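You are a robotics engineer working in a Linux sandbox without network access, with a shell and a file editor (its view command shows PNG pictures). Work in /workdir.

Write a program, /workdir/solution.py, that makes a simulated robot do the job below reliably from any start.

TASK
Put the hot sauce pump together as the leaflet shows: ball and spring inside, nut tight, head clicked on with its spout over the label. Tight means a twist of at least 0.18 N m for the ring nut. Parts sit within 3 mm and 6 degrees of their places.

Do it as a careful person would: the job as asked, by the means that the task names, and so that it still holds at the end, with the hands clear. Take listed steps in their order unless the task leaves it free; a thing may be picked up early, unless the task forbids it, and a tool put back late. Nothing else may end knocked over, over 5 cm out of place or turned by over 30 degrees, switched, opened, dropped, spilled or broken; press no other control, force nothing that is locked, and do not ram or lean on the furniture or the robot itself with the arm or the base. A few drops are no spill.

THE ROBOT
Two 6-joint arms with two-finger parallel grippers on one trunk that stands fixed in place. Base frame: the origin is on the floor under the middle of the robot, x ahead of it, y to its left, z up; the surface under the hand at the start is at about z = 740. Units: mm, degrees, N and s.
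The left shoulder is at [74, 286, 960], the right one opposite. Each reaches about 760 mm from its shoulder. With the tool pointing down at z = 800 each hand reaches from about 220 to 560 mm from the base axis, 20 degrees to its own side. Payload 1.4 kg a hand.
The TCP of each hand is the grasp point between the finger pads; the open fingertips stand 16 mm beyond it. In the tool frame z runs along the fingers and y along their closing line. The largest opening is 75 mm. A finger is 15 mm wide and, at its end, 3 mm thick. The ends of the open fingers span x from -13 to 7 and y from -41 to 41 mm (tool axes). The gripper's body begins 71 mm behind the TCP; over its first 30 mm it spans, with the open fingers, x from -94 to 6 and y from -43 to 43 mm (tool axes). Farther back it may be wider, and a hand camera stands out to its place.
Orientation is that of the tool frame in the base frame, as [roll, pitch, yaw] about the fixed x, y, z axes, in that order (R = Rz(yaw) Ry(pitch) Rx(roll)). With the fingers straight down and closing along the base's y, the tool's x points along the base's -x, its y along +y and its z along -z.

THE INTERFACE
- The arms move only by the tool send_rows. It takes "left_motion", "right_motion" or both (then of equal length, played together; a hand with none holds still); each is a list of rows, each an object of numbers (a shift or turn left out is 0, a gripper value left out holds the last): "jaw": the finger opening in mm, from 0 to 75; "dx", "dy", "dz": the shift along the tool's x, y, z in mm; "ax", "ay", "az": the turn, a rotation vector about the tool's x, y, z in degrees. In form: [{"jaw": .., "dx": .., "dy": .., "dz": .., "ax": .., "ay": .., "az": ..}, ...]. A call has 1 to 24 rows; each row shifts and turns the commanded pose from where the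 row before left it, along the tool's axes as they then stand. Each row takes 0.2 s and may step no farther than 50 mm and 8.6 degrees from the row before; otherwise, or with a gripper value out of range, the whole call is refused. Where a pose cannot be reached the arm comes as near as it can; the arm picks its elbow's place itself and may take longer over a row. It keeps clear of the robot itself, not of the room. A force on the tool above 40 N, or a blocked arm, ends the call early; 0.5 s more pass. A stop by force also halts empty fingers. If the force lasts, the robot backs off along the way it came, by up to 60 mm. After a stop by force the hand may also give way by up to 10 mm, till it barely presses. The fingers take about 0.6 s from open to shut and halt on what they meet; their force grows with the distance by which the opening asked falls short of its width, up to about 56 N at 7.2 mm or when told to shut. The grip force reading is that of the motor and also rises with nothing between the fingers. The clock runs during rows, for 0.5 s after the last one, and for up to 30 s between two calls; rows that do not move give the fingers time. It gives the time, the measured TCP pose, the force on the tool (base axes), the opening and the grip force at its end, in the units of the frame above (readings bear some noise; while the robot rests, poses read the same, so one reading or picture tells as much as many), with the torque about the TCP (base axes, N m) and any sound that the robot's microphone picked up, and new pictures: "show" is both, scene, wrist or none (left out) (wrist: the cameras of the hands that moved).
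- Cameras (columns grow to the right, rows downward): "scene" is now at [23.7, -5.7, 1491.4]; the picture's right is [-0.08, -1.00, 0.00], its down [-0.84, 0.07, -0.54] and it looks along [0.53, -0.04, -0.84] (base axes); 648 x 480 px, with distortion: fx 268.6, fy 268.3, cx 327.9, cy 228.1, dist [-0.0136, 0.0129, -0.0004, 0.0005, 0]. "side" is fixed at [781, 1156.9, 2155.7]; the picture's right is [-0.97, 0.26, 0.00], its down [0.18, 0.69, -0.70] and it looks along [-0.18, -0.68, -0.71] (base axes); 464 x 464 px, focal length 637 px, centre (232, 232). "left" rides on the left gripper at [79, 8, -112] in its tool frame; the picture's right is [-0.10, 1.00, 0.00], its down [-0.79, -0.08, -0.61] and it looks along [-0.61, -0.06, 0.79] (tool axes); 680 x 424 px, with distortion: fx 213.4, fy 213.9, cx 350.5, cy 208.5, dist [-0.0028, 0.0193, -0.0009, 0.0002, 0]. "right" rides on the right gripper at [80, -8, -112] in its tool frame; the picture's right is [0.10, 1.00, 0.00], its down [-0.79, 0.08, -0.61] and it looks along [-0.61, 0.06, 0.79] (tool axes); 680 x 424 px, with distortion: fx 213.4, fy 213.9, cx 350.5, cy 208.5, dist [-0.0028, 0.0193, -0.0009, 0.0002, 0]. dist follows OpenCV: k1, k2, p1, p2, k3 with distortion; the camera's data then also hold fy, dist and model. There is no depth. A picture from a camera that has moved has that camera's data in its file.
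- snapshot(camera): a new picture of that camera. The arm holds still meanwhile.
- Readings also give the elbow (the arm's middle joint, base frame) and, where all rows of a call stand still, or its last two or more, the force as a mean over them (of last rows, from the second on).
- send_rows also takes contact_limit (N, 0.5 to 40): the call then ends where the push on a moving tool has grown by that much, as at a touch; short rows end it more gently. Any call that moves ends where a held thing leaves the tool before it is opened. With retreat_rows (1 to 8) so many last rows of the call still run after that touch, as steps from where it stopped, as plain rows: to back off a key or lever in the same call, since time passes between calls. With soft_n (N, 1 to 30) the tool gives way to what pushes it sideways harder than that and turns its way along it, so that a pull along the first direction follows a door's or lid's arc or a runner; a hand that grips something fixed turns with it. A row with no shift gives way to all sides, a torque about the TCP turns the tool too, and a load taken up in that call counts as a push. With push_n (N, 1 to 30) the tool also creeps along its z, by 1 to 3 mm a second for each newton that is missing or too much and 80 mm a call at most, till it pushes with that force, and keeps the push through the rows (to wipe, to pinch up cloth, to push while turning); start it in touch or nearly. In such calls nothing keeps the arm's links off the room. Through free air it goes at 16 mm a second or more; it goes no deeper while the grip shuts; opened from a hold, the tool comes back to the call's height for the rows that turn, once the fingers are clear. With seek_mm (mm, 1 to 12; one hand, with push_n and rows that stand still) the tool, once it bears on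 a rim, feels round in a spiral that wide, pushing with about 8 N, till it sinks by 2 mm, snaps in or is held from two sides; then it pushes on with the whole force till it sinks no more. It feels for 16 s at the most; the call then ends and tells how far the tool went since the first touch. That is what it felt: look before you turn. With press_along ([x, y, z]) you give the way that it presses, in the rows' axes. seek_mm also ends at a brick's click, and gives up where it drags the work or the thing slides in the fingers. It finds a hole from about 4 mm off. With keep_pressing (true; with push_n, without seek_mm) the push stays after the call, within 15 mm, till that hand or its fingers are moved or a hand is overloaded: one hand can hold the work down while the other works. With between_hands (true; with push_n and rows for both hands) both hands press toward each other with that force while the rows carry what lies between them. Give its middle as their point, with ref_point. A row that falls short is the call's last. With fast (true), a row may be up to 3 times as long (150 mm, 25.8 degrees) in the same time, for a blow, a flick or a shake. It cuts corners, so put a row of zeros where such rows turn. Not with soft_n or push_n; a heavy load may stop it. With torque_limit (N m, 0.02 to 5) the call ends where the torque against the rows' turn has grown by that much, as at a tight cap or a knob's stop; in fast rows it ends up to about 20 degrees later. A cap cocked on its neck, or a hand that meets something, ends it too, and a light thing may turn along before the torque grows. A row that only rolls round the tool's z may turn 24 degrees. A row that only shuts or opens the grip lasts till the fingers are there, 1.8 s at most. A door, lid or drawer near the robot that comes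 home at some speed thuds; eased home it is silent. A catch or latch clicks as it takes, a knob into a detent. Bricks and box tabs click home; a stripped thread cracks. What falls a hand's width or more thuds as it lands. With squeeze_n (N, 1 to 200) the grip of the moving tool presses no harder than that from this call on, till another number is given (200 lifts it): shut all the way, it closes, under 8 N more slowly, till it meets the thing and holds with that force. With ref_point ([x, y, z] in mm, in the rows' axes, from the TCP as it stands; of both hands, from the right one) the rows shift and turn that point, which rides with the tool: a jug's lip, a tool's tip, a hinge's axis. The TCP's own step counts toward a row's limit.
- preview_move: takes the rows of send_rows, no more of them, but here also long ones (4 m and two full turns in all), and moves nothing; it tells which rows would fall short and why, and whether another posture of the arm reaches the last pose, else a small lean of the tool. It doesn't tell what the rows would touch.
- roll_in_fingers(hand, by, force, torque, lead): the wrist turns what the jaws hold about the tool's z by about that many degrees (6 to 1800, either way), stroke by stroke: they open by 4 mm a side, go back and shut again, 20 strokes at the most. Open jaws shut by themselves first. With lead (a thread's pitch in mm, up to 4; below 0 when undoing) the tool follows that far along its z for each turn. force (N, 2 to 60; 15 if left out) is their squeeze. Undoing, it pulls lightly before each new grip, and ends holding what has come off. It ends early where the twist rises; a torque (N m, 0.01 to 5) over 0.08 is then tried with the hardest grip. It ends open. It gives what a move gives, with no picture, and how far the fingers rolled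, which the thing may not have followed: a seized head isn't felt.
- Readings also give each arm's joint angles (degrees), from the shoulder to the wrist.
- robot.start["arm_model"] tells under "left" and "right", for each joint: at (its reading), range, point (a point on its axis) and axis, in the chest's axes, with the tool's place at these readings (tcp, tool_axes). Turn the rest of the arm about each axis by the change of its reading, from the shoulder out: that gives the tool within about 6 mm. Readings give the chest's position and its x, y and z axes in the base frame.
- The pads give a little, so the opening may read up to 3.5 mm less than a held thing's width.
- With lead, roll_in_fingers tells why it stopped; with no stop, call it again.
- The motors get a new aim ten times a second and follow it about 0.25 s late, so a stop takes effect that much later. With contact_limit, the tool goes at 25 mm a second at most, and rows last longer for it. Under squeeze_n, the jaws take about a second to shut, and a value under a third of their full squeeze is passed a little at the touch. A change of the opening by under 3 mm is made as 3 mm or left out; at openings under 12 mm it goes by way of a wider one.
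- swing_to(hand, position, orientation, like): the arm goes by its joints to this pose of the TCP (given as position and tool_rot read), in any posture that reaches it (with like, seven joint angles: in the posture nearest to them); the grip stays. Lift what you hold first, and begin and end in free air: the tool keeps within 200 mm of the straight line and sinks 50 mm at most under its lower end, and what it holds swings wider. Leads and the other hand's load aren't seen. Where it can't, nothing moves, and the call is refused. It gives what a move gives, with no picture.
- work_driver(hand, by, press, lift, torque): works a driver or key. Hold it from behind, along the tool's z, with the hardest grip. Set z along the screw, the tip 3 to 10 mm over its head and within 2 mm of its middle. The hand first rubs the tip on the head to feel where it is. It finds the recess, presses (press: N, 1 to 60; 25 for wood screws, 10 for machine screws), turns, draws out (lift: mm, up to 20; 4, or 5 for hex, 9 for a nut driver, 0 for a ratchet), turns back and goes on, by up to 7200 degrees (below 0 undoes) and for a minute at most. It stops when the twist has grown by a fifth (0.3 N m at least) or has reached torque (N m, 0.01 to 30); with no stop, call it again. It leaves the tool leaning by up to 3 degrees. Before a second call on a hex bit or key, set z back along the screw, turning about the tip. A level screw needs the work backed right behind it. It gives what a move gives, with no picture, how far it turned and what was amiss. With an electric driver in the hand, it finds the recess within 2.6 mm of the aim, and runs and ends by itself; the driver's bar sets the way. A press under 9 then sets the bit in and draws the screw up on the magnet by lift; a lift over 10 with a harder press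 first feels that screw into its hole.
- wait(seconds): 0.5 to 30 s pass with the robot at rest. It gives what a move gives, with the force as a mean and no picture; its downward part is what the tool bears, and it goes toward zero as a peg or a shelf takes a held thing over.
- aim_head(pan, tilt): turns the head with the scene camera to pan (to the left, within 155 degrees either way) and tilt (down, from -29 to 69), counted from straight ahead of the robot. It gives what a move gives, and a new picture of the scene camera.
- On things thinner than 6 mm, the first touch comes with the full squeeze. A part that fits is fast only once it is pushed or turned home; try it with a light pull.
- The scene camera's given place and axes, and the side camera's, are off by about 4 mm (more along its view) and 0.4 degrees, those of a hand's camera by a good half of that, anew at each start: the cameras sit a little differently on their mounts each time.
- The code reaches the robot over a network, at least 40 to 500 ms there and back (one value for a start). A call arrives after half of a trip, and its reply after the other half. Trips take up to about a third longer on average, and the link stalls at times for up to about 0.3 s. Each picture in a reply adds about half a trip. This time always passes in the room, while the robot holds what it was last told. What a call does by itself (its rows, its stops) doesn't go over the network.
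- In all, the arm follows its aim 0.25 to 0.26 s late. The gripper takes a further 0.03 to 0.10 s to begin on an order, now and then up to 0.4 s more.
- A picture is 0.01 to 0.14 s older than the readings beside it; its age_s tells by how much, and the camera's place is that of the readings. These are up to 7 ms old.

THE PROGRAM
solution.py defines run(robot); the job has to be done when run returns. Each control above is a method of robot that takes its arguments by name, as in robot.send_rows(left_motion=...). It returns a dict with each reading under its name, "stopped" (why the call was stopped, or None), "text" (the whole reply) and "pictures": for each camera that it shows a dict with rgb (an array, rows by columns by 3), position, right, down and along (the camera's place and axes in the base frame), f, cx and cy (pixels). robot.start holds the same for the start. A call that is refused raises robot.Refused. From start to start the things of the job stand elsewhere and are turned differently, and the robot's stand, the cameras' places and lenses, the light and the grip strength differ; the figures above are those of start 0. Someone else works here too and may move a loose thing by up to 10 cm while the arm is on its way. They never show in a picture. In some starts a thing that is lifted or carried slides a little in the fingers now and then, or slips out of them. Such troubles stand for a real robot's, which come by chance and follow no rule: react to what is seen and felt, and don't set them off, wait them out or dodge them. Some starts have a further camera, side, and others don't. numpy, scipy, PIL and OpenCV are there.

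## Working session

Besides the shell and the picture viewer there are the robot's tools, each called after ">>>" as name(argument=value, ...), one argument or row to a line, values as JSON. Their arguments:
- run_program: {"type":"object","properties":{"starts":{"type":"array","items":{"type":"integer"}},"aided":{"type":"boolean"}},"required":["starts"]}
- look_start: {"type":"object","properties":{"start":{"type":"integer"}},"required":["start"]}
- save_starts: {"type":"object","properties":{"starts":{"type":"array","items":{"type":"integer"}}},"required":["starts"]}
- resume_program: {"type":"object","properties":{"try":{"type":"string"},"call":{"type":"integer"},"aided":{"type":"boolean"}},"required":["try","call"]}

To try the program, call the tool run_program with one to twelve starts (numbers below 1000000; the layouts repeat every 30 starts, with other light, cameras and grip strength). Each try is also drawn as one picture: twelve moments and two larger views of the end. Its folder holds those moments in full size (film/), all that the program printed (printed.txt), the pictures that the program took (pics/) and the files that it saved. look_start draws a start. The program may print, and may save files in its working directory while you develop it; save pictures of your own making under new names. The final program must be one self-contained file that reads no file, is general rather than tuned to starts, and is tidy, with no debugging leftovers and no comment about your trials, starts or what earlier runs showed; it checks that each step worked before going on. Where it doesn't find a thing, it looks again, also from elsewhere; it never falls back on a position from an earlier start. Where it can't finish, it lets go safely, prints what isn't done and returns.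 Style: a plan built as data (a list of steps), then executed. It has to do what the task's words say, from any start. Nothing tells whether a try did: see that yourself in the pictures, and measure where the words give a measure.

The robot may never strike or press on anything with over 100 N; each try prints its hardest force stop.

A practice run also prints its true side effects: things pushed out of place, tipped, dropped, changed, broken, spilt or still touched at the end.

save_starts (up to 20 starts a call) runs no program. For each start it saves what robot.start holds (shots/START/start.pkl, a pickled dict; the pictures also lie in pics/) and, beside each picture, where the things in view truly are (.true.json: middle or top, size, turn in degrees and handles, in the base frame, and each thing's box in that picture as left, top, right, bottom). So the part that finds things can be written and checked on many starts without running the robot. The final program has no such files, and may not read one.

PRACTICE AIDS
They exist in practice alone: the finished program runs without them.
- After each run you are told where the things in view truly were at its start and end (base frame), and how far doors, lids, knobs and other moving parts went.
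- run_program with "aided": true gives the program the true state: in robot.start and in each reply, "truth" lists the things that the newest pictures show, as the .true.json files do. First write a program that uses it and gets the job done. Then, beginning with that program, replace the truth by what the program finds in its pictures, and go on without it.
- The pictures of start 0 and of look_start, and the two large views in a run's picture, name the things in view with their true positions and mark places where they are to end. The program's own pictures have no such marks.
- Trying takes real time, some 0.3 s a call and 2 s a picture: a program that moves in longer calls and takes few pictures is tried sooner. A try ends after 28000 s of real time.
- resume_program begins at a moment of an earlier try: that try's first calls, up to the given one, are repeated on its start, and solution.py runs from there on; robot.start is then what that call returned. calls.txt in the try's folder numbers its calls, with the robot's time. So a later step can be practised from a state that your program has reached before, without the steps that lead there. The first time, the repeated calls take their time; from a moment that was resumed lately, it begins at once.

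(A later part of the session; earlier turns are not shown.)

```bash
cd /workdir; cat src/c_kinematics.py src/d_parts.py src/e_view.py
```

```text
# --------------------------------------------------------------------------- the arms' build

HANDS = ("left", "right")
MIRROR = {"left": -1, "right": 1}
SHOULDER = {"left": np.array([60.0, 300.0, 959.6]), "right": np.array([60.0, -300.0, 959.6])}
JOINT_LOW = np.array([-148.0, -88.0, 2.0, -88.0, 2.0, -118.0])
JOINT_HIGH = np.array([173.0, 118.0, 175.0, 88.0, 178.0, 118.0])
JOINT_ZERO = np.array([0.0, 0.0, 0.0, 0.0, 90.0, 0.0])
JOINT_AXIS = (2, 1, 1, 1, 0, 2)
LINK = np.array([(0, 0, 0), (20.5, 0, 0), (0, 0, 264), (-60, 0, 244.9), (0, 0, 74), (0, 0, 166)], float)
TCP_OFFSET = np.array([44.0, 0.0, 0.0])
FINGER_TIP = 16.0
FINGER_BACK = 6.0
# A finger's sections in the tool frame: z, its thickness, and x of its slanted edge.
FINGER = np.array([(16, 3.0, -2.0), (13, 3.6, -5.2), (6, 4.9, -11.9), (-4, 6.5, -19.6), (-15, 9.2, -26.4),
                   (-30, 15.8, -36.4), (-45, 22.0, -47.5), (-71, 32.0, -94.0)])


def about(axis, degrees):
    """Rotation matrices about x, y or z (0, 1, 2), for any array of angles."""
    a = np.radians(degrees)
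    i, j = (axis + 1) % 3, (axis + 2) % 3
    m = np.zeros(np.shape(a) + (3, 3))
    m[..., axis, axis] = 1
    m[..., i, i] = m[..., j, j] = np.cos(a)
    m[..., j, i], m[..., i, j] = np.sin(a), -np.sin(a)
    return m


def frames(positions, axes):
    poses = np.zeros(np.broadcast_shapes(np.shape(positions)[:-1], np.shape(axes)[:-2]) + (4, 4))
    poses[..., :3, :3], poses[..., :3, 3], poses[..., 3, 3] = axes, positions, 1
    return poses


def joint_sign(hand, index):
    return 1 if JOINT_AXIS[index] == 1 else MIRROR[hand]


def joint_frames(hand, joints):
    """Place and axes of each joint, for any array of postures."""
    joints = np.asarray(joints, float)
    place, axes, found = SHOULDER[hand], np.eye(3), []
    for i, axis in enumerate(JOINT_AXIS):
        place = place + axes @ LINK[i]
        axes = axes @ about(axis, joint_sign(hand, i) * (joints[..., i] - JOINT_ZERO[i]))
        found.append((place, axes))
    return found


def tool_pose(hand, joints):
    place, axes = joint_frames(hand, joints)[-1]
    return frames(place + axes @ TCP_OFFSET, axes)


def posture_for(hand, poses):
    """Joint angles for any array of tool poses; not-a-number where a pose is out of reach."""
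    axes = poses[..., :3, :3]
    wrist = poses[..., :3, 3] - axes @ (TCP_OFFSET + LINK[5]) - SHOULDER[hand]
    heading = np.degrees(np.arctan2(wrist[..., 1], wrist[..., 0]))
    axes = about(2, -heading) @ axes
    side = -np.degrees(np.arcsin(np.clip(axes[..., 1, 2], -1, 1)))
    pitch = np.arctan2(axes[..., 0, 2], axes[..., 2, 2]) % (2 * math.pi)
    rest = about(0, -side) @ about(1, -np.degrees(pitch)) @ axes
    roll = np.degrees(np.arctan2(rest[..., 1, 0], rest[..., 0, 0]))
    out = np.hypot(wrist[..., 0], wrist[..., 1]) - LINK[1, 0] - LINK[4, 2] * np.sin(pitch)
    up = wrist[..., 2] - LINK[4, 2] * np.cos(pitch)
    upper, fore = norm(LINK[2]), norm(LINK[3])
    cosine = (out ** 2 + up ** 2 - upper ** 2 - fore ** 2) / (2 * upper * fore)
    bend = np.arccos(np.where(np.abs(cosine) <= 1, cosine, np.nan))
    shoulder = np.degrees(np.arctan2(out, up) - np.arctan2(fore * np.sin(bend), upper + fore * np.cos(bend)))
    elbow = np.degrees(bend + math.atan2(-LINK[3, 0], LINK[3, 2]))
    m = MIRROR[hand]
    return np.stack([m * heading, shoulder, elbow, np.degrees(pitch) - shoulder - elbow, 90 + m * side, m * roll], -1)


def room_in_joints(joints):
    """Degrees to the nearest joint stop or to a straight elbow; far below zero when out of reach."""
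    room = np.minimum(joints - JOINT_LOW, JOINT_HIGH - joints).min(-1)
    return np.nan_to_num(np.minimum(room, (joints[..., 2] - 22.0) / 2), nan=-90.0)


def pointing(heading, tilt):
    """Tool axes with the fingers down, leaning by tilt toward the heading, and the camera behind them."""
    return about(2, heading) @ about(1, -np.asarray(tilt, float)) @ np.diag([-1.0, 1.0, -1.0])


def finger_outline(opening):
    """The fingers' edges as the hand's own camera sees them."""
    lines = []
    for side in (-1, 1):
        back = [np.array([FINGER_BACK, side * (opening / 2 + thick), z]) for z, thick, _ in FINGER[1:-1]]
        slant = [np.array([x, side * opening / 2, z]) for z, _, x in FINGER[1:-1]]
        lines += [(a, b, side * Y) for a, b in zip(back, back[1:])]
        lines += [(a, b, -side * Y) for a, b in zip(slant, slant[1:])]
    return Shape([Wires(lines)], DARK)


def gripper_hulls(opening):
    """Corner points of convex pieces that cover the gripper, in the tool frame."""
    hulls = [np.array([(x, y, z) for x in (-94, 8) for y in (-50, 50) for z in (-68, -100)], float)]
    for side in (-1, 1):
        rings = [[(FINGER_BACK, side * opening / 2, z), (FINGER_BACK, side * (opening / 2 + thick), z),
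                  (x, side * opening / 2, z)] for z, thick, x in FINGER]
        hulls += [np.array(a + b) for a, b in zip(rings, rings[1:])]
    return hulls


def hand_spheres(opening):
    """Centres and radii of spheres that cover the fingers, the gripper's body and the camera, in the tool frame."""
    spheres = []
    for z in (14, 9, 3, -4, -12, -21, -31, -43, -57):
        thick, slant = (np.interp(-z, -FINGER[:, 0], FINGER[:, i]) for i in (1, 2))
        r = thick / 2
        for x in np.linspace(FINGER_BACK - r, slant + r, 2 if z > 0 else 3):
            spheres += [(x, side * (opening / 2 + r), z, r - min(z, 0) / 15) for side in (-1, 1)]
    spheres += [(x, y, -86, 22) for x in (-78, -44, -10) for y in (-40, 0, 40)]
    spheres += [(-44, 0, -120, 45), (-44, 0, -166, 48), (20, 0, -128, 22), (52, 0, -128, 20)]
    spheres += [(87, y, -118, 20) for y in (-14, 14)]
    return np.array(spheres, float)


def arm_spheres(hand, joints, spheres):
    """Centres, for any array of postures, and radii of the given tool-frame spheres and of those along the arm."""
    chain = joint_frames(hand, joints)
    place, axes = chain[-1]
    on_tool = place[..., None, :] + (spheres[:, :3] + TCP_OFFSET) @ np.swapaxes(axes, -1, -2)
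    on_links = [chain[3][0] + share * (chain[2][0] - chain[3][0]) for share in (0, 0.25, 0.5, 0.75, 1)]
    return np.concatenate([on_tool, np.stack(on_links, -2)], -2), np.r_[spheres[:, 3], np.full(len(on_links), 55.0)]


# --------------------------------------------------------------------------- the things of the job
# Each thing's frame has its origin at the middle of its foot and z up along its axis.


@dataclass
class Kind:
    shape: Shape
    height: float
    radius: float
    symmetry: float = 0.0       # the turn about z that maps it onto itself; 0: any
    grip_height: float = 0.0    # where on its axis the pads take it
    grip_depth: float = 0.0     # how far behind the fingertips that point lies
    grip_floor: float = 1.0     # the fingertips stay above this
    grip_width: float = 0.0
    squeeze: float = 25.0
    lying_radius: float = 0.0   # given for things that may lie on their side


def tube(start, end, radius):
    start, end = np.array(start, float), np.array(end, float)
    return Round(radius, 0, norm(end - start), rims="", at=frame(start, swing_onto(Z, end - start)))


JAR, LID, BARREL, BALL, SPRING, PLUNGER, NUT, COLLAR, HEAD, BOARD = (
    "jar", "lid", "barrel", "ball", "spring", "plunger", "nut", "collar", "head", "board")
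KINDS = {
    BOARD: Kind(Shape([Block(80, 65, 0, 14)], BLUE), 44, 103, 180),
    LID: Kind(Shape([Block(56, 76, 8, 12, creases=False), Round(21, 12, 30, 17.1)], DARK), 30, 94, 180,
              grip_height=22, grip_depth=7, grip_floor=13.5, grip_width=42, squeeze=35),
    JAR: Kind(Shape([Pot(55, 75, 0, 113)], BRIGHT), 113, 93, 360, grip_width=3, squeeze=200),
    NUT: Kind(Shape([Round(25, 0, 20.6, 7.9)], DARK), 21, 25,
              grip_height=11, grip_depth=7, grip_floor=2, grip_width=50),
    HEAD: Kind(Shape([Round(16, 0, 16.6, rims="low"), Round(19, 16.6, 27.3), tube((0, -18, 20.5), (0, -88, 20.5), 5.8),
                      tube((0, -97, 14), (0, -97, 3), 5.0)], RED), 29, 103, 360,
               grip_height=22, grip_depth=8, grip_width=38, squeeze=200),
    BARREL: Kind(Shape([Round(11.8, 0, 25, rims="low"), Round(16.2, 25, 101.5, 14.2, rims="low"),
                        Round(19.8, 101.5, 104, 14.2)]), 104, 20,
                 grip_height=102.7, grip_depth=8, grip_width=39.6, lying_radius=17),
    PLUNGER: Kind(Shape([Round(13, 0, 15), Round(6.9, 15, 81, rims="high")]), 81, 13,
                  grip_height=66, grip_depth=10, grip_width=13.8, lying_radius=13),
    COLLAR: Kind(Shape([Round(12, 0, 14, 8.3)], RED), 14, 12, grip_height=7, grip_depth=5.5, grip_width=24),
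    SPRING: Kind(Shape([Round(11.5, 0, 40)]), 40, 11.5,
                 grip_height=32, grip_depth=8, grip_width=23, squeeze=15, lying_radius=11.5),
    BALL: Kind(Shape([Sphere(7, frame((0, 0, 7)))]), 14, 7,
               grip_height=7, grip_depth=4.5, grip_floor=0.5, grip_width=14, squeeze=15),
}


# --------------------------------------------------------------------------- fitting shapes to pictures

EDGE_NOISE = 0.45       # px
OUTLINE_BIAS = 0.25     # px by which blur may swell or shrink a whole outline


def sampled(image, pixels):
    """The image's values at any array of pixel places."""
    places = np.asarray(pixels, np.float32).reshape(-1, 2)
    rows = np.zeros((len(places) // 512 + 1, 512, 2), np.float32)
    rows.reshape(-1, 2)[:len(places)] = places
    values = cv2.remap(image, rows, None, cv2.INTER_LINEAR).reshape((-1,) + image.shape[2:])
    return values[:len(places)].reshape(np.shape(pixels)[:-1] + image.shape[2:])


class View:
    """One picture of a hand's camera. Points are given in the camera's frame."""

    def __init__(self, picture):
        self.focal = np.array([picture["f"], picture.get("fy", picture["f"])], float)
        self.centre = np.array([picture["cx"], picture["cy"]], float)
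        self.lens = np.array(picture.get("dist", np.zeros(5)), float)
        self.colour = cv2.GaussianBlur(picture["rgb"].astype(np.float32), (0, 0), 0.7)
        self.slope = np.dstack([cv2.Sobel(self.colour, -1, *order, ksize=1) / 2 for order in ((1, 0), (0, 1))])
        self.busy = np.sqrt(2 * (self.slope ** 2).mean(2))
        self.knee = max(2.2, 2.5 * float(np.median(self.busy)))
        self.free = np.ones(self.busy.shape, np.uint8)

    def pixels(self, points):
        p = points[..., :2] / np.maximum(points[..., 2:], 1.0)
        x, y = p[..., :1], p[..., 1:]
        k1, k2, p1, p2, k3 = self.lens
        r = np.minimum(x * x + y * y, 5.0)
        skew = np.concatenate([2 * p1 * x * y + p2 * (r + 2 * x * x), p1 * (r + 2 * y * y) + 2 * p2 * x * y], -1)
        return (p * (1 + r * (k1 + r * (k2 + r * k3))) + skew) * self.focal + self.centre

    def cover(self, hulls):
        """Leave out the parts of the picture that show these convex pieces."""
        for hull in hulls:
            cv2.fillConvexPoly(self.free, cv2.convexHull(np.round(self.pixels(hull)).astype(np.int32)), 0)
        self.free = cv2.erode(self.free, np.ones((5, 5), np.uint8))

    def shows(self, points):
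        pixels = np.round(self.pixels(points)).astype(int)
        inside = (points[..., 2] > 20) & (pixels >= 4).all(-1) & (pixels < np.array(self.free.shape[::-1]) - 4).all(-1)
        inside &= np.linalg.norm(points[..., :2], axis=-1) < 2 * points[..., 2]
        pixels[~inside] = 0
        return inside & (self.free[pixels[..., 1], pixels[..., 0]] > 0)

    def strength(self, pixels, normals, outline, tint):
        """How much of an edge lies across each normal, at each of the places given for it (edge, place, 2)."""
        dx, dy = sampled(self.slope[..., :3], pixels), sampled(self.slope[..., 3:], pixels)
        nx, ny = normals[..., :1], normals[..., 1:]
        across, along = dx * nx + dy * ny, dy * nx - dx * ny
        value = np.sqrt((across ** 2).mean(-1)) - 0.7 * np.sqrt((along ** 2).mean(-1))
        return np.where(outline & (across @ np.array(tint, np.float32) > 0), 0, np.maximum(value, 0))


@dataclass
class Edges:
    """A shape's edge points that a view should show."""
    points: np.ndarray
    pixels: np.ndarray
    normals: np.ndarray
    outline: np.ndarray
    share: float


def edges_in(view, shape, pose, blockers=(), spacing=2.5):
    eye = inverse(pose)[:3, 3]
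    points, tangents, outward, outline = shape.edges(eye, max(1.0, spacing * norm(eye) / view.focal[0]))
    facing = shape.depth(eye, points + 0.15 * outward + 0.3 * unit(eye - points)) < 0.05
    points, tangents, outward, outline = points[facing], tangents[facing], outward[facing], outline[facing]
    outline = outline > (shape.depth(eye, eye + 3 * (points + 0.7 * outward - eye)) > 0.05)
    ahead = carry(pose, points)
    seen = view.shows(ahead)
    for other, back in blockers:
        if seen.any():
            seen[seen] = other.depth(back[:3, 3], carry(back, ahead[seen])) < 0.8
    pixels = view.pixels(ahead[seen])
    normals = unit(view.pixels(carry(pose, points[seen] + 0.1 * tangents[seen])) - pixels)[:, ::-1] * (-1, 1)
    side = ((view.pixels(carry(pose, points[seen] + 0.1 * outward[seen])) - pixels) * normals).sum(1)
    return Edges(points[seen], pixels, normals * np.sign(side)[:, None], outline[seen], seen.sum() / max(len(seen), 1))


def nearest_edges(view, edges, tint, reach):
    """For each edge point the offset along its normal to the likeliest edge in the picture, and its weight."""
    offsets = np.arange(-math.ceil(2.5 * reach) - 1, math.ceil(2.5 * reach) + 2.0)
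    places = edges.pixels[:, None] + offsets[:, None] * edges.normals[:, None]
    value = view.strength(places, edges.normals[:, None], edges.outline[:, None], tint)
    inner = value[:, 1:-1]
    weight = ((inner >= value[:, :-2]) & (inner > value[:, 2:])) * inner ** 2 / (inner ** 2 + view.knee ** 2)
    i, j = np.arange(len(value)), (weight * np.exp(-0.5 * (offsets[1:-1] / reach) ** 2)).argmax(1)
    a, b, c = value[i, j], value[i, j + 1], value[i, j + 2]
    return offsets[j + 1] + np.clip(0.5 * (a - c) / np.minimum(a - 2 * b + c, -1e-6), -0.5, 0.5), weight[i, j]


def pixel_rates(view, edges, pose):
    """How far each edge point moves along its normal as the pose is nudged."""
    ahead = carry(pose, edges.points)
    lateral = edges.normals * view.focal / ahead[:, 2:]
    rates = np.c_[lateral, -(lateral * ahead[:, :2]).sum(1) / ahead[:, 2]]
    return np.c_[rates, np.radians(np.cross(ahead - pose[:3, 3], rates))]


@dataclass
class Fit:
    """A shape fitted to a view. For a step s from the expected pose, its misfit is s.weight.s - 2 pull.s."""
    pose: np.ndarray
    score: float = 0.0
    weight: np.ndarray = None
    pull: np.ndarray = None
    edges: Edges = None


def fit_from(view, shape, pose, expected, spread, blockers, reaches):
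    prior = np.zeros((7, 7))
    prior[:6, :6], prior[6, 6] = np.linalg.inv(spread), OUTLINE_BIAS ** -2
    bias = 0.0
    for reach in reaches:
        edges = edges_in(view, shape, pose, blockers)
        if len(edges.points) < 6:
            return Fit(pose)
        offsets, strength = nearest_edges(view, edges, shape.tint, reach)
        rates, step = np.c_[pixel_rates(view, edges, pose), edges.outline], np.r_[np.zeros(6), bias]
        so_far = np.r_[gap(pose, expected), 0.0]
        for _ in range(3):
            weights = strength / (1 + ((rates @ step - offsets) / (0.6 * reach)) ** 2) / EDGE_NOISE ** 2
            weight, pull = rates.T @ (rates * weights[:, None]), rates.T @ (weights * offsets)
            step = np.linalg.solve(weight + prior, pull - prior @ so_far)
        pose, bias = nudged(pose, step[:6]), step[6]
    score = float(np.mean(strength * np.exp(-0.5 * ((rates @ step - offsets) / 0.6) ** 2)))
    pull = pull + weight @ so_far
    through_bias = weight[:6, 6] / (weight[6, 6] + prior[6, 6])
    return Fit(pose, score, weight[:6, :6] - np.outer(through_bias, weight[6, :6]), pull[:6] - through_bias * pull[6], edges)


def likely_shifts(view, shape, pose, spread, blockers):
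    """The likeliest nudges of the pose, within its spread, that slide the shape's image onto edges."""
    edges = edges_in(view, shape, pose, blockers, 4.0)
    if len(edges.points) < 5:
        return []
    middle = carry(pose, edges.points).mean(0)
    rates = pixel_rates(view, Edges(np.tile(edges.points.mean(0), (2, 1)), None, np.eye(2), None, 1), pose)
    scatter = rates @ spread @ rates.T + 0.3 * np.eye(2)
    reach = np.minimum(3.2 * np.sqrt(np.diag(scatter)), 45.0)
    if reach.max() < 3.5:
        return [np.zeros(6)]
    stride = 1.0 if reach.max() < 15 or middle[2] > 12 * np.ptp(edges.points, axis=0).max() else 1.5
    grid = np.stack(np.meshgrid(*[stride * np.arange(-int(r / stride), int(r / stride) + 1) for r in reach]), -1)
    pick = slice(None, None, len(edges.points) // 90 + 1)
    value = view.strength(edges.pixels[pick, None, None] + grid, edges.normals[pick, None, None],
                          edges.outline[pick, None, None], shape.tint)
    value = cv2.GaussianBlur((value / (value + 1.5 * view.knee)).mean(0), (0, 0), 0.9)
    value *= np.exp(-0.02 * np.einsum("...i,ij,...j", grid, np.linalg.inv(scatter), grid))
    peaks = np.argwhere(value == ndimage.maximum_filter(value, 5))
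    peaks = sorted(map(tuple, peaks), key=lambda p: -value[p])[:3]
    return [spread @ rates.T @ np.linalg.solve(scatter, grid[p]) for p in peaks if value[p] >= 0.6 * value[peaks[0]]]


def fit_shape(view, shape, expected, spread, blockers=()):
    """The best fit of a shape whose pose is expected with this covariance."""
    edges = edges_in(view, shape, expected, blockers, 6.0)
    if len(edges.points) < 4:
        return Fit(expected)
    rates = pixel_rates(view, edges, expected)
    doubt = math.sqrt(np.einsum("ij,jk,ik->i", rates, spread, rates).max())
    widest = min(doubt, 0.08 * np.ptp(edges.pixels, axis=0).max())
    reaches = [r for r in (6, 4, 3, 2) if r < 1.5 * widest] + [1.4, 1, 1]
    fits = [fit_from(view, shape, nudged(expected, step), expected, spread, blockers, reaches)
            for step in likely_shifts(view, shape, expected, spread, blockers)]
    return max(fits + [Fit(expected)], key=lambda fit: fit.score)
```

```bash
cd /workdir; cat src/f_world.py src/g_rig.py
```

```text
# --------------------------------------------------------------------------- what is known, as a Kalman filter
# Its state holds each arm's joint errors (lasting offsets, and play that changes with every move),
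# each camera's seat on its hand, and each thing's pose on what carries it.

JOINT_OFFSET = np.array([1.0, 1.0, 1.0, 2.2, 2.2, 2.2])
JOINT_PLAY = np.array([0.18, 0.08, 0.08, 0.1, 0.1, 0.12])
CAMERA_SEAT = (2.2, 2.2, 2.2, 0.3, 0.3, 0.3)
ON_TABLE = (15.0, 15.0, 0.15, 0.1, 0.1, 4.0)
GOOD_FIT = 0.36


def camera_of(hand):
    return hand + " camera"


@dataclass
class Node:
    slot: slice
    parent: str = None
    pose: np.ndarray = None


class World:
    def __init__(self):
        names = [camera_of(hand) for hand in HANDS] + list(KINDS)
        self.nodes = {hand: Node(slice(12 * i, 12 * i + 12)) for i, hand in enumerate(HANDS)}
        self.nodes.update({name: Node(slice(24 + 6 * i, 30 + 6 * i)) for i, name in enumerate(names)})
        self.cov = np.diag(np.r_[JOINT_OFFSET, JOINT_PLAY, JOINT_OFFSET, JOINT_PLAY, np.ones(6 * len(names))] ** 2)
        self.joints = {}
        self.error = {hand: np.zeros(12) for hand in HANDS}

    def known(self):
        return [name for name in KINDS if self.nodes[name].pose is not None]

    def held_by(self, hand):
        return next((name for name in self.known() if self.nodes[name].parent == hand), None)

    def root(self, name):
        parent = self.nodes[name].parent
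        return name if parent is None else self.root(parent)

    def posture(self, hand):
        return self.joints[hand] + self.error[hand][:6] + self.error[hand][6:]

    def pose(self, name):
        if name is None:
            return np.eye(4)
        if name in HANDS:
            return tool_pose(name, self.posture(name))
        return self.pose(self.nodes[name].parent) @ self.nodes[name].pose

    def put(self, name, pose, spread, parent=None):
        """Set a pose anew, given in the base frame, with spreads along and about its parent's axes."""
        node = self.nodes[name]
        node.parent, node.pose = parent, inverse(self.pose(parent)) @ pose
        self.cov[node.slot, :] = self.cov[:, node.slot] = 0
        self.loosen(name, spread)

    def loosen(self, name, spread):
        slot = self.nodes[name].slot
        self.cov[slot, slot] += np.diag(np.square(spread)) if np.ndim(spread) == 1 else spread

    def slack(self, name, size=1.0):
        """Covariance of the way a thing may have slid in the fingers, or been jostled where it stands."""
        node = self.nodes[name]
        if node.parent in HANDS:
            about_tcp = np.eye(6)
            about_tcp[:3, 3:] = np.radians(np.cross(np.eye(3), node.pose[:3, 3] - 8 * Z)).T
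            return about_tcp @ np.diag(np.square(size * np.array([2.0, 0.4, 3.0, 1.0, 6.0, 4.0]))) @ about_tcp.T
        return np.diag(np.square(size * np.array((2, 2, 3, 3, 3, 3) if node.parent else (5, 5, 0.05, 0.05, 0.05, 3))))

    def forget(self, name):
        self.nodes[name].parent = self.nodes[name].pose = None

    def arm_moved(self, hand, joints, shaken=False):
        travel = np.abs(joints - self.joints.get(hand, joints))
        kept = np.r_[np.ones(6), np.exp(-(travel + 2.0 * shaken) / 0.4)]
        slot = self.nodes[hand].slot
        self.joints[hand] = joints
        self.error[hand] *= kept
        self.cov[slot, :] *= kept[:, None]
        self.cov[:, slot] *= kept
        drift = 0.008 * math.sqrt(travel.sum())
        self.loosen(hand, np.r_[np.full(6, drift), np.sqrt(JOINT_PLAY ** 2 * (1 - kept[6:] ** 2) + 0.02 ** 2)])

    def motion(self, name, point):
        """How a point that rides on a node shifts and turns with each element of the state."""
        rates = np.zeros((6, len(self.cov)))
        while name is not None:
            node = self.nodes[name]
            if name in HANDS:
                for i, (place, axes) in enumerate(joint_frames(name, self.posture(name))):
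                    axis = joint_sign(name, i) * axes[:, JOINT_AXIS[i]]
                    column = np.r_[np.radians(np.cross(axis, point - place)), axis]
                    rates[:, node.slot.start + i] = rates[:, node.slot.start + 6 + i] = column
            else:
                axes, lever = self.pose(node.parent)[:3, :3], point - self.pose(name)[:3, 3]
                rates[:, node.slot] = np.block([[axes, np.radians(np.cross(axes.T, lever)).T], [0 * axes, axes]])
            name = node.parent
        return rates

    def seen_from(self, name, observer):
        """A node's pose in another's frame, and how that is nudged by each element of the state."""
        pose, base = self.pose(name), self.pose(observer)
        rates = self.motion(name, pose[:3, 3]) - self.motion(observer, pose[:3, 3])
        return inverse(base) @ pose, np.kron(np.eye(2), base[:3, :3].T) @ rates

    def blockers(self, camera, name):
        """The other things that may stand in the line of sight to this one."""
        eye = self.pose(camera)
        target = carry(inverse(eye) @ self.pose(name), Z * KINDS[name].height / 2)
        found = []
        for other in self.known():
            pose = inverse(eye) @ self.pose(other)
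            middle = carry(pose, Z * KINDS[other].height / 2)
            nearest = target * np.clip(middle @ target / (target @ target), 0, 1)
            sizes = [math.hypot(KINDS[n].radius, KINDS[n].height / 2) for n in (name, other)]
            if other != name and norm(middle - nearest) < sum(sizes):
                found.append((KINDS[other].shape, inverse(pose)))
        return found

    def fit(self, view, hand, name, shape=None, slack=None):
        """Fit a thing where it is expected in a hand's picture, were its pose loosened by the slack."""
        expected, rates = self.seen_from(name, camera_of(hand))
        blockers = [] if shape else self.blockers(camera_of(hand), name)
        spread = rates @ self.cov @ rates.T + model_doubt(expected)
        if slack is not None:
            own = rates[:, self.nodes[name].slot]
            spread += own @ slack @ own.T
        return fit_shape(view, shape or KINDS[name].shape, expected, spread, blockers)

    def absorb(self, hand, name, fit):
        """Take in a fit that was made just now."""
        expected, rates = self.seen_from(name, camera_of(hand))
        spread = rates @ self.cov @ rates.T + model_doubt(expected)
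        gain = self.cov @ rates.T @ np.linalg.inv(np.eye(6) + fit.weight @ spread)
        change = gain @ fit.pull
        self.cov -= gain @ fit.weight @ rates @ self.cov
        self.cov = (self.cov + self.cov.T) / 2
        for key, node in self.nodes.items():
            if key in HANDS:
                self.error[key] += change[node.slot]
            elif node.pose is not None:
                node.pose = nudged(node.pose, change[node.slot])


def model_doubt(pose):
    """Covariance of the errors that remain in a fit however many edges it has; they grow with the range."""
    distance, ray = norm(pose[:3, 3]), unit(pose[:3, 3])
    doubt = np.diag(np.repeat([max(distance, 120) / 900, 0.15], 3) ** 2)
    doubt[:3, :3] += np.outer(ray, ray) * (distance / 350) ** 2
    return doubt


# --------------------------------------------------------------------------- moving the arms
# Postures are true joint angles; the motors are told them less the joint offsets known so far.
# The joints stick, so moves that must end accurately carry a fading shake that frees them.

STIFFNESS = np.array([1.4, 1.4, 1.4, 0.175, 0.175, 0.175])     # N m a degree
SHAKE = np.array([0.6, 1.5, -1.5, 1.4, 1.1, 2.2])
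ROW_NAMES = ("dx", "dy", "dz", "ax", "ay", "az")
ROWS_A_CALL = 24
OPEN = 75.0


class Trouble(Exception):
    """A step did not go as it should."""


def between(a, b, share):
    return nudged(a, share * gap(b, a))


class Rig:
    def __init__(self, robot, world):
        self.robot, self.world = robot, world
        self.reply, self.aim, self.goal, self.trim = None, {}, {}, {hand: np.zeros(6) for hand in HANDS}
        self.take(robot.start)
        for hand in HANDS:
            self.lose_aim(hand)

    def take(self, reply, shaken=None):
        self.reply = reply
        for hand in HANDS:
            self.world.arm_moved(hand, np.delete(np.array(reply[hand + "_joint angles"], float), 2), hand == shaken)
        return reply

    def width(self, hand):
        return self.reply[hand + "_width"]

    def read_pose(self, hand):
        axes = Rotation.from_euler("xyz", self.reply[hand + "_tool_rot"], degrees=True).as_matrix()
        return frame(self.reply[hand + "_position"], axes)

    def lose_aim(self, hand):
        """After a move that the robot ended by itself, carry on from where the arm stands."""
        self.aim[hand] = tool_pose(hand, self.world.joints[hand])
        self.goal[hand] = self.world.posture(hand)

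    def motor_angles(self, hand, postures):
        return np.clip(postures - self.world.error[hand][:6] + self.trim[hand], JOINT_LOW + 0.5, JOINT_HIGH - 0.5)

    def play(self, hand, postures, extra=0.0, jaw=None, shaken=False, **options):
        """Send one row for each posture, with extra degrees on top of each."""
        postures = np.array(postures)
        rows = []
        for pose in tool_pose(hand, self.motor_angles(hand, postures) + extra):
            step = inverse(self.aim[hand]) @ pose
            count = math.ceil(max(norm(step[:3, 3]) / 48, norm(turn_of(step)) / 8.3, 0.1))
            for share in np.arange(count):
                part = inverse(between(np.eye(4), step, share / count)) @ between(np.eye(4), step, (share + 1) / count)
                rows.append(dict(zip(ROW_NAMES, map(float, np.r_[part[:3, 3], turn_of(part)]))))
            self.aim[hand] = pose
        self.goal[hand] = postures[-1]
        if jaw is not None:
            rows[0]["jaw"] = float(jaw)
        show = options.pop("show", "none")
        for first in range(0, len(rows), ROWS_A_CALL):
            last = first + ROWS_A_CALL >= len(rows)
            reply = self.robot.send_rows(**{hand + "_motion": rows[first:first + ROWS_A_CALL]}, **options,
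                                         show=show if last else "none")
            self.take(reply, hand if shaken else None)
            if reply["stopped"]:
                self.lose_aim(hand)
                raise Trouble(f"the {hand} arm stopped: {reply['stopped']}")
        return reply

    def hold(self, hand, count=1, **options):
        """Rows that leave the aim where it is."""
        row = {"dz": 0.0} if "jaw" not in options else {"jaw": float(options.pop("jaw"))}
        return self.take(self.robot.send_rows(**{hand + "_motion": [row] * count}, **options))

    def set_jaw(self, hand, opening, **options):
        self.hold(hand, 3, jaw=np.clip(opening, 0, OPEN), **options)

    def anchor(self, hand):
        """Tell the robot the aim outright, so that later rows start from a known pose."""
        angles = self.motor_angles(hand, self.goal[hand])
        pose = tool_pose(hand, angles)
        try:
            self.take(self.robot.swing_to(
                hand=hand, position=pose[:3, 3].tolist(), like=np.insert(angles, 2, 0.0).tolist(),
                orientation=Rotation.from_matrix(pose[:3, :3]).as_euler("xyz", degrees=True).tolist()))
            self.aim[hand] = pose
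        except self.robot.Refused:
            pass

    def line_to(self, hand, pose, pace):
        """Postures along the straight line from the present goal to a tool pose."""
        start = tool_pose(hand, self.goal[hand])
        step = gap(pose, start)
        count = math.ceil(max(norm(step[:3]) / pace, norm(step[3:]) / (pace / 4), 0.1))
        postures = posture_for(hand, np.array([nudged(start, step * (i + 1) / count) for i in range(count)]))
        if room_in_joints(postures).min() < -2:
            raise Trouble(f"the {hand} arm cannot reach that far")
        return postures

    def glide(self, hand, pose, pace=12.0, **options):
        return self.play(hand, self.line_to(hand, pose, pace), **options)

    def ease(self, hand, pose, pace=6.0, shake=1.0, fade=14, **options):
        """Glide to a pose under a shake that then fades out."""
        postures = self.line_to(hand, pose, pace)
        postures = np.r_[postures, np.tile(postures[-1], (fade + 1, 1))]
        left = np.arange(len(postures))[::-1]
        beat = np.where((left[:, None] + np.array([1, 0, 0, 0, 1, 1])) // 2 % 2, 1, -1)
        extra = shake * SHAKE * beat * np.minimum(left / fade, 1)[:, None] ** 0.8
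        return self.play(hand, postures, extra, shaken=True, **options)

    def learn_sag(self, hand):
        """After an eased move in free air: aim off by part of what the joints still fall short."""
        short = self.goal[hand] - self.world.joints[hand] - self.world.error[hand][:6]
        self.trim[hand] = self.trim[hand] + np.clip(short, -4, 4) * (0.3 + 0.7 * short ** 2 / (short ** 2 + 0.1))

    def yielding(self, hand, posture, force):
        """Degrees by which to aim beyond a posture so that the TCP exerts this force."""
        tcp = tool_pose(hand, posture)[:3, 3]
        torques = [joint_sign(hand, i) * axes[:, JOINT_AXIS[i]] @ np.cross(tcp - place, force) / 1000
                   for i, (place, axes) in enumerate(joint_frames(hand, posture))]
        return torques / STIFFNESS
```

```bash
cd /workdir; cat src/h_plan.py src/i_eyes.py src/k_skills.py
```

```text
# --------------------------------------------------------------------------- choosing grips and paths

HEADINGS = np.arange(0.0, 360.0, 10.0)
TILTS = np.array([-90.0, -75, -60, -45, -30, -15, 0, 10, 20, 30, 38, 45, 50, 55, 60, 75, 90])
PLATFORM = Shape([Block(250, 480, 0, 895, at=frame((-80, 0, 0))), Round(70, 895, 1500)])
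BOARD_TOP = 14.0
PARKED = np.array([-35.0, -10.0, 95.0, 70.0, 90.0, 0.0])
RAISED = np.array([0.0, 0.0, 72.0, 72.0, 90.0, 0.0])
HOVER = 45.0
LIFT = 35.0


def is_lying(pose):
    return pose[2, 2] < 0.7


def pad_point(depth):
    """The middle of the pads, this far behind the fingertips."""
    return np.array([np.interp(depth, (4, 10), (1.0, -2.5)), 0.0, FINGER_TIP - depth])


def grips_on(name, lying=False):
    """Tool poses in a thing's frame, for each heading and tilt."""
    kind = KINDS[name]
    pad = pad_point(5.0 if lying else kind.grip_depth)
    axes = pointing(HEADINGS[:, None], TILTS)
    corners = np.array([(FINGER_BACK, 0, FINGER_TIP), (FINGER[0, 2], 0, FINGER_TIP)]) - pad
    height = np.maximum(kind.grip_height, kind.grip_floor - (axes @ corners.T)[..., 2, :].min(-1))
    return frames(height[..., None] * Z - axes @ pad, axes)


def approach_opening(name):
    return min(OPEN, max(KINDS[name].grip_width + 26, 48))


def release_opening(name):
    return KINDS[name].grip_width + 12


def thing_spheres(name, pose):
    """Spheres that cover a thing at this pose."""
    kind = KINDS[name]
    if name == LID:
        spheres = [(x, y, 8, 14) for x in (-46, -23, 0, 23, 46) for y in (-66, -44, -22, 0, 22, 44, 66)]
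    elif name == JAR:
        spheres = [(x, y, z, 25) for x in (-35, 0, 35) for y in (-55, -18, 18, 55) for z in (22, 60, 95)]
    elif name == HEAD:
        spheres = [(0, 0, 15, 20)] + [(0, y, 14, 14) for y in (-30, -52, -74, -94)]
    else:
        r = min(kind.radius, kind.height / 2)
        ring = spokes(6 if kind.radius > r + 3 else 1) * (kind.radius - r)
        spheres = [(x, y, z, r) for x, y, _ in ring for z in np.linspace(r, kind.height - r, int(kind.height / r))]
    spheres = np.array(spheres, float)
    return np.c_[carry(pose, spheres[:, :3]), spheres[:, 3]]


class Planner:
    def __init__(self, world):
        self.world = world
        self.fixtures = [(PLATFORM, np.eye(4), 2000.0)]

    def obstacles(self, without=()):
        """Shape, pose and outer radius of everything that stands about."""
        world = self.world
        return self.fixtures + [
            (KINDS[name].shape, world.pose(name), math.hypot(KINDS[name].radius, KINDS[name].height))
            for name in world.known() if name not in without and world.root(name) not in HANDS]

    def clearance(self, hand, postures, spheres, obstacles):
        """The least distance from the arm and its spheres to the table, the obstacles and the other arm."""
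        centres, radii = arm_spheres(hand, postures, spheres)
        room = centres[..., 2] - TABLE
        for shape, pose, reach in obstacles:
            near = np.linalg.norm(centres - pose[:3, 3], axis=-1) < reach + radii + 40
            if near.any():
                room[near] = np.minimum(room[near], shape.distance(carry(inverse(pose), centres[near])))
        other = HANDS[hand == HANDS[0]]
        for centre, radius in zip(*arm_spheres(other, self.world.posture(other), np.array([(-20, 0, -90, 125.0)]))):
            room = np.minimum(room, np.linalg.norm(centres - centre, axis=-1) - radius)
        return (room - radii).min(-1)

    def costs(self, hand, tools, shifts, backs, opening, obstacles):
        """The cost of each tool pose, which must also work shifted by each shift and drawn back by each back."""
        variants = [frames(tools[..., :3, 3] + shift, tools[..., :3, :3]) for shift in shifts]
        variants += [tools @ frame((0, 0, -back)) for back in backs]
        postures = posture_for(hand, np.stack([tools] + variants, -3))
        room = room_in_joints(postures).min(-1)
        cost = np.full(room.shape, np.inf)
        able = room > 3.5
        if able.any():
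            spheres = hand_spheres(opening)
            spheres[spheres[:, 2] > 5, 3] -= 4
            clear = self.clearance(hand, postures[able], spheres, obstacles)
            clear = np.minimum(clear.min(-1), 16) + 0.2 * np.minimum(clear.mean(-1), 16)
            wrist = np.abs(postures[able][:, 0] - JOINT_ZERO)
            fair = 60 / np.minimum(room[able], 20) + 40 / np.maximum(clear, 1) + wrist[:, 4] / 12 + wrist[:, 5] / 40
            cost[able] = np.where(clear > 3, fair, np.inf)
        return cost

    def pick_costs(self, hand, name, pose, grips):
        obstacles = self.obstacles([name]) + [(KINDS[name].shape, pose, 200.0)]
        return self.costs(hand, pose @ grips, [LIFT * Z], [HOVER / 2, HOVER], approach_opening(name), obstacles)

    def place_costs(self, hand, name, pose, grips, rise):
        obstacles = self.obstacles([name])
        return self.costs(hand, pose @ grips, [rise * Z], [HOVER], release_opening(name), obstacles)

    def route(self, hand, start, end, opening):
        """Postures that lead from start to end, as directly as leaves room."""
        held = self.world.held_by(hand)
        spheres = hand_spheres(opening)
        if held:
            spheres = np.r_[spheres, thing_spheres(held, self.world.nodes[held].pose)]
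        obstacles = self.obstacles()
        at_ends = np.minimum(self.clearance(hand, np.array([start, end]), spheres, obstacles), 28) - 3
        best, most = None, -np.inf
        for first, second in ((0, 0), (0.15, 0.15), (0.3, 0.3), (0.5, 0.2), (0.2, 0.5), (0.55, 0.55), (1, 1)):
            stops = [start] + [q + share * (RAISED - q) * (0, 1, 1, 1, 0.5, 0) for q, share in ((start, first), (end, second))]
            path = spaced(hand, stops + [end])
            tips = tool_pose(hand, path)[:, :3, 3]
            needed = np.minimum.reduce([np.full(len(path), 28.0)] + [
                room + 0.2 * np.linalg.norm(tips - tip, axis=1) for room, tip in zip(at_ends, tips[[0, -1]])])
            spare = (self.clearance(hand, path, spheres, obstacles) - needed).min()
            if spare > most:
                best, most = path, spare
            if spare >= 0:
                break
        return best[1:]


def spaced(hand, stops, pace=26.0):
    """Postures on the way through the stops, a row's length apart."""
    path = [stops[0]]
    for a, b in zip(stops, stops[1:]):
        fine = tool_pose(hand, a + np.linspace(0, 1, 9)[:, None] * (b - a))
        steps = np.abs([gap(p, q) for p, q in zip(fine, fine[1:])]).sum(0)
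        count = math.ceil(max(norm(steps[:3]) / pace, norm(steps[3:]) / 6.5, np.abs(b - a).max() / 7))
        path += [a + (b - a) * (i + 1) / count for i in range(count)]
    return np.array(path + [stops[-1]])


# --------------------------------------------------------------------------- looking

TRACKING_RANGE = 430.0


class Eyes:
    def __init__(self, rig, world):
        self.rig, self.world = rig, world
        self.finger_fits = dict.fromkeys(HANDS, 0)
        self.view, self.scores = None, {}
        for hand in HANDS:
            picture = rig.reply["pictures"][hand]
            axes = Rotation.from_matrix(np.c_[picture["right"], picture["down"], picture["along"]]).as_matrix()
            seat = inverse(rig.read_pose(hand)) @ frame(picture["position"], axes)
            world.put(camera_of(hand), world.pose(hand) @ seat, CAMERA_SEAT, hand)

    def develop(self, hand):
        """The hand's picture in the latest reply, with its own gripper left out."""
        world, opening = self.world, self.rig.width(hand)
        view = View(self.rig.reply["pictures"][hand])
        if self.finger_fits[hand] < 4 and opening > 70:
            fit = world.fit(view, hand, hand, finger_outline(opening))
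            if fit.score > 0.55:
                world.absorb(hand, hand, fit)
                self.finger_fits[hand] += 1
        view.cover([carry(inverse(world.nodes[camera_of(hand)].pose), hull) for hull in gripper_hulls(opening)])
        return view

    def study(self, hand):
        """Bring what is known up to date from the latest picture; gives the score of each thing that it should show."""
        world = self.world
        self.view, self.scores = self.develop(hand), {}
        for name in world.known():
            if world.nodes[name].parent in HANDS:
                world.loosen(name, world.slack(name, 0.06))
            if norm(world.seen_from(name, camera_of(hand))[0][:3, 3]) > TRACKING_RANGE:
                continue
            fit = world.fit(self.view, hand, name)
            if fit.edges is None or fit.edges.share < 0.2:
                continue
            if fit.score < 0.68 and fit.edges.share > 0.4:
                shifted = world.fit(self.view, hand, name, slack=world.slack(name))
                if shifted.score > max(fit.score + 0.07, 0.5):
                    world.loosen(name, world.slack(name))
                    fit = shifted
            self.scores[name] = fit.score
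            if fit.score > GOOD_FIT:
                world.absorb(hand, name, fit)
        return self.scores

    def look(self, hand):
        self.rig.hold(hand, show="wrist")
        return self.study(hand)


# --------------------------------------------------------------------------- handling

IN_HAND = (0.8, 0.25, 0.8, 0.6, 1.5, 1.0)


@dataclass
class Fitting:
    """A part and what it goes into or onto. Heights are those of its foot, in the frame of that base."""
    part: str
    base: str
    rim: float      # where it begins to enter
    seat: float     # where it comes to rest
    play: float     # how far off the axis it may be as it enters


@dataclass
class Move:
    """A way to take a thing and to put it down: the hand, and its pose on the thing at either end."""
    cost: float
    hand: str
    grip: np.ndarray
    tool: np.ndarray


class Worker:
    def __init__(self, robot):
        self.world = World()
        self.rig = Rig(robot, self.world)
        self.eyes = Eyes(self.rig, self.world)
        self.planner = Planner(self.world)

    def travel(self, hand, posture, **options):
        rig = self.rig
        rig.play(hand, self.planner.route(hand, rig.goal[hand], posture, rig.width(hand)), **options)

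    def park(self, hand):
        if np.abs(self.rig.goal[hand] - PARKED).max() > 5:
            self.travel(hand, PARKED)
            self.rig.anchor(hand)

    def settle(self, hand, pose, **options):
        """Ease to a pose in free air and look from there."""
        self.rig.ease(hand, pose, show="wrist", **options)
        self.rig.learn_sag(hand)
        return self.eyes.study(hand)

    def best_move(self, name, goals, rise):
        """The cheapest way to bring a thing to one of these poses."""
        pose, best = self.world.pose(name), Move(np.inf, None, None, None)
        grips = grips_on(name, is_lying(pose))
        for hand in HANDS:
            pick = self.planner.pick_costs(hand, name, pose, grips) + np.abs(TILTS - 5) / 5
            for goal in goals:
                place = self.planner.place_costs(hand, name, goal, grips, rise)
                spun = np.broadcast_to(place.argmin(0), place.shape) if not KINDS[name].symmetry else np.indices(place.shape)[0]
                total = pick + np.take_along_axis(place, spun, 0)
                i, j = np.unravel_index(total.argmin(), total.shape)
                if total[i, j] < best.cost:
                    best = Move(total[i, j], hand, grips[i, j], goal @ grips[spun[i, j], j])
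        return best

    def pick(self, name, move):
        hand, rig, world, kind = move.hand, self.rig, self.world, KINDS[name]

        def tool(back=0.0):
            return world.pose(name) @ move.grip @ frame((0, 0, -back))

        self.park(HANDS[hand == HANDS[0]])
        rig.trim[hand] = np.zeros(6)
        rig.set_jaw(hand, approach_opening(name))
        self.travel(hand, posture_for(hand, tool(HOVER + 15)) if room_in_joints(posture_for(hand, tool(HOVER + 15))) > 2 else posture_for(hand, tool(HOVER)))
        rig.anchor(hand)
        self.eyes.look(hand)
        self.settle(hand, tool(HOVER / 2 + 5), pace=10)
        for attempt in range(4):
            self.settle(hand, tool(), shake=0.9)
            miss = carry(inverse(world.pose(hand)), tool()[:3, 3])
            self.note("pick miss", miss)
            if (np.abs(miss) < (1.8, 3.0, 1.6)).all():
                break
        before = world.pose(name)
        rig.set_jaw(hand, 0, squeeze_n=kind.squeeze)
        rig.hold(hand, 2)
        self.note("grip", rig.width(hand), rig.reply[hand + "_grip_force"])
        if not -5 < rig.width(hand) - kind.grip_width < 3:
            raise Trouble(f"the fingers did not close on the {name}")
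        held = world.pose(hand)
        off_middle = carry(inverse(held) @ before, Z * kind.grip_height)[1]
        world.put(name, moved(before, -off_middle * held[:3, 1]), IN_HAND, hand)
        rig.glide(hand, moved(tool_pose(hand, rig.goal[hand]), LIFT * Z), pace=8, show="wrist")
        self.eyes.study(hand)

    def tool_for(self, hand, name, goal, like):
        """The tool pose, turned as little as may be from like, that brings the held thing to the goal."""
        held = self.world.nodes[name].pose
        axes = goal[:3, :3]
        if not KINDS[name].symmetry:
            axes = (like @ held)[:3, :3]
            axes = swing_onto(axes[:, 2], goal[:3, 2]) @ axes
        return frame(goal[:3, 3], axes) @ inverse(held)

    def goal_on(self, fitting, height, spin=0.0):
        base = self.world.pose(fitting.base)
        return frame(carry(base, Z * height), self.world.pose(JAR)[:3, :3] @ turn(Z * spin))

    def insert(self, fitting, move):
        hand, name, rig, world = move.hand, fitting.part, self.rig, self.world
        spin = 180.0 * (name == LID and (move.tool @ inverse(move.grip))[:3, 0] @ world.pose(JAR)[:3, 0] < 0)

        def tool(height):
            return self.tool_for(hand, name, self.goal_on(fitting, height, spin), move.tool)

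        def miss(height):
            return gap(world.pose(hand) @ world.nodes[name].pose, tool(height) @ world.nodes[name].pose)

        self.travel(hand, posture_for(hand, tool(fitting.rim + 25)))
        rig.anchor(hand)
        self.settle(hand, tool(fitting.rim + 25))
        for attempt in range(5):
            self.settle(hand, tool(fitting.rim + 5))
            off = miss(fitting.rim + 5)
            self.note("align", off)
            if norm(off[:2]) < fitting.play:
                break
        tips = carry(inverse(world.nodes[name].pose), [(x, 0, FINGER_TIP) for x in (FINGER_BACK, FINGER[0, 2])])[:, 2].min()
        let_go = max(fitting.seat, fitting.rim + 2 - tips) if fitting.base != PLUNGER else fitting.seat
        rig.ease(hand, tool(max(let_go, fitting.rim - 8)), pace=1.2, shake=0.9, fade=6, show="wrist")
        self.eyes.study(hand)
        self.note("entered", miss(max(let_go, fitting.rim - 8)))
        rig.ease(hand, tool(let_go), pace=3, shake=0.9, fade=8, show="wrist")
        self.eyes.study(hand)
        self.note("down", miss(let_go))
        return spin

    def release(self, hand, name, pose, spread, parent):
        rig = self.rig
        rig.set_jaw(hand, release_opening(name))
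        self.world.put(name, pose, spread, parent)
        rig.trim[hand] = np.zeros(6)
        rig.glide(hand, tool_pose(hand, rig.goal[hand]) @ frame((0, 0, -HOVER)), pace=8, show="wrist")
        return self.eyes.study(hand)

    def note(self, *things):
        pass
```

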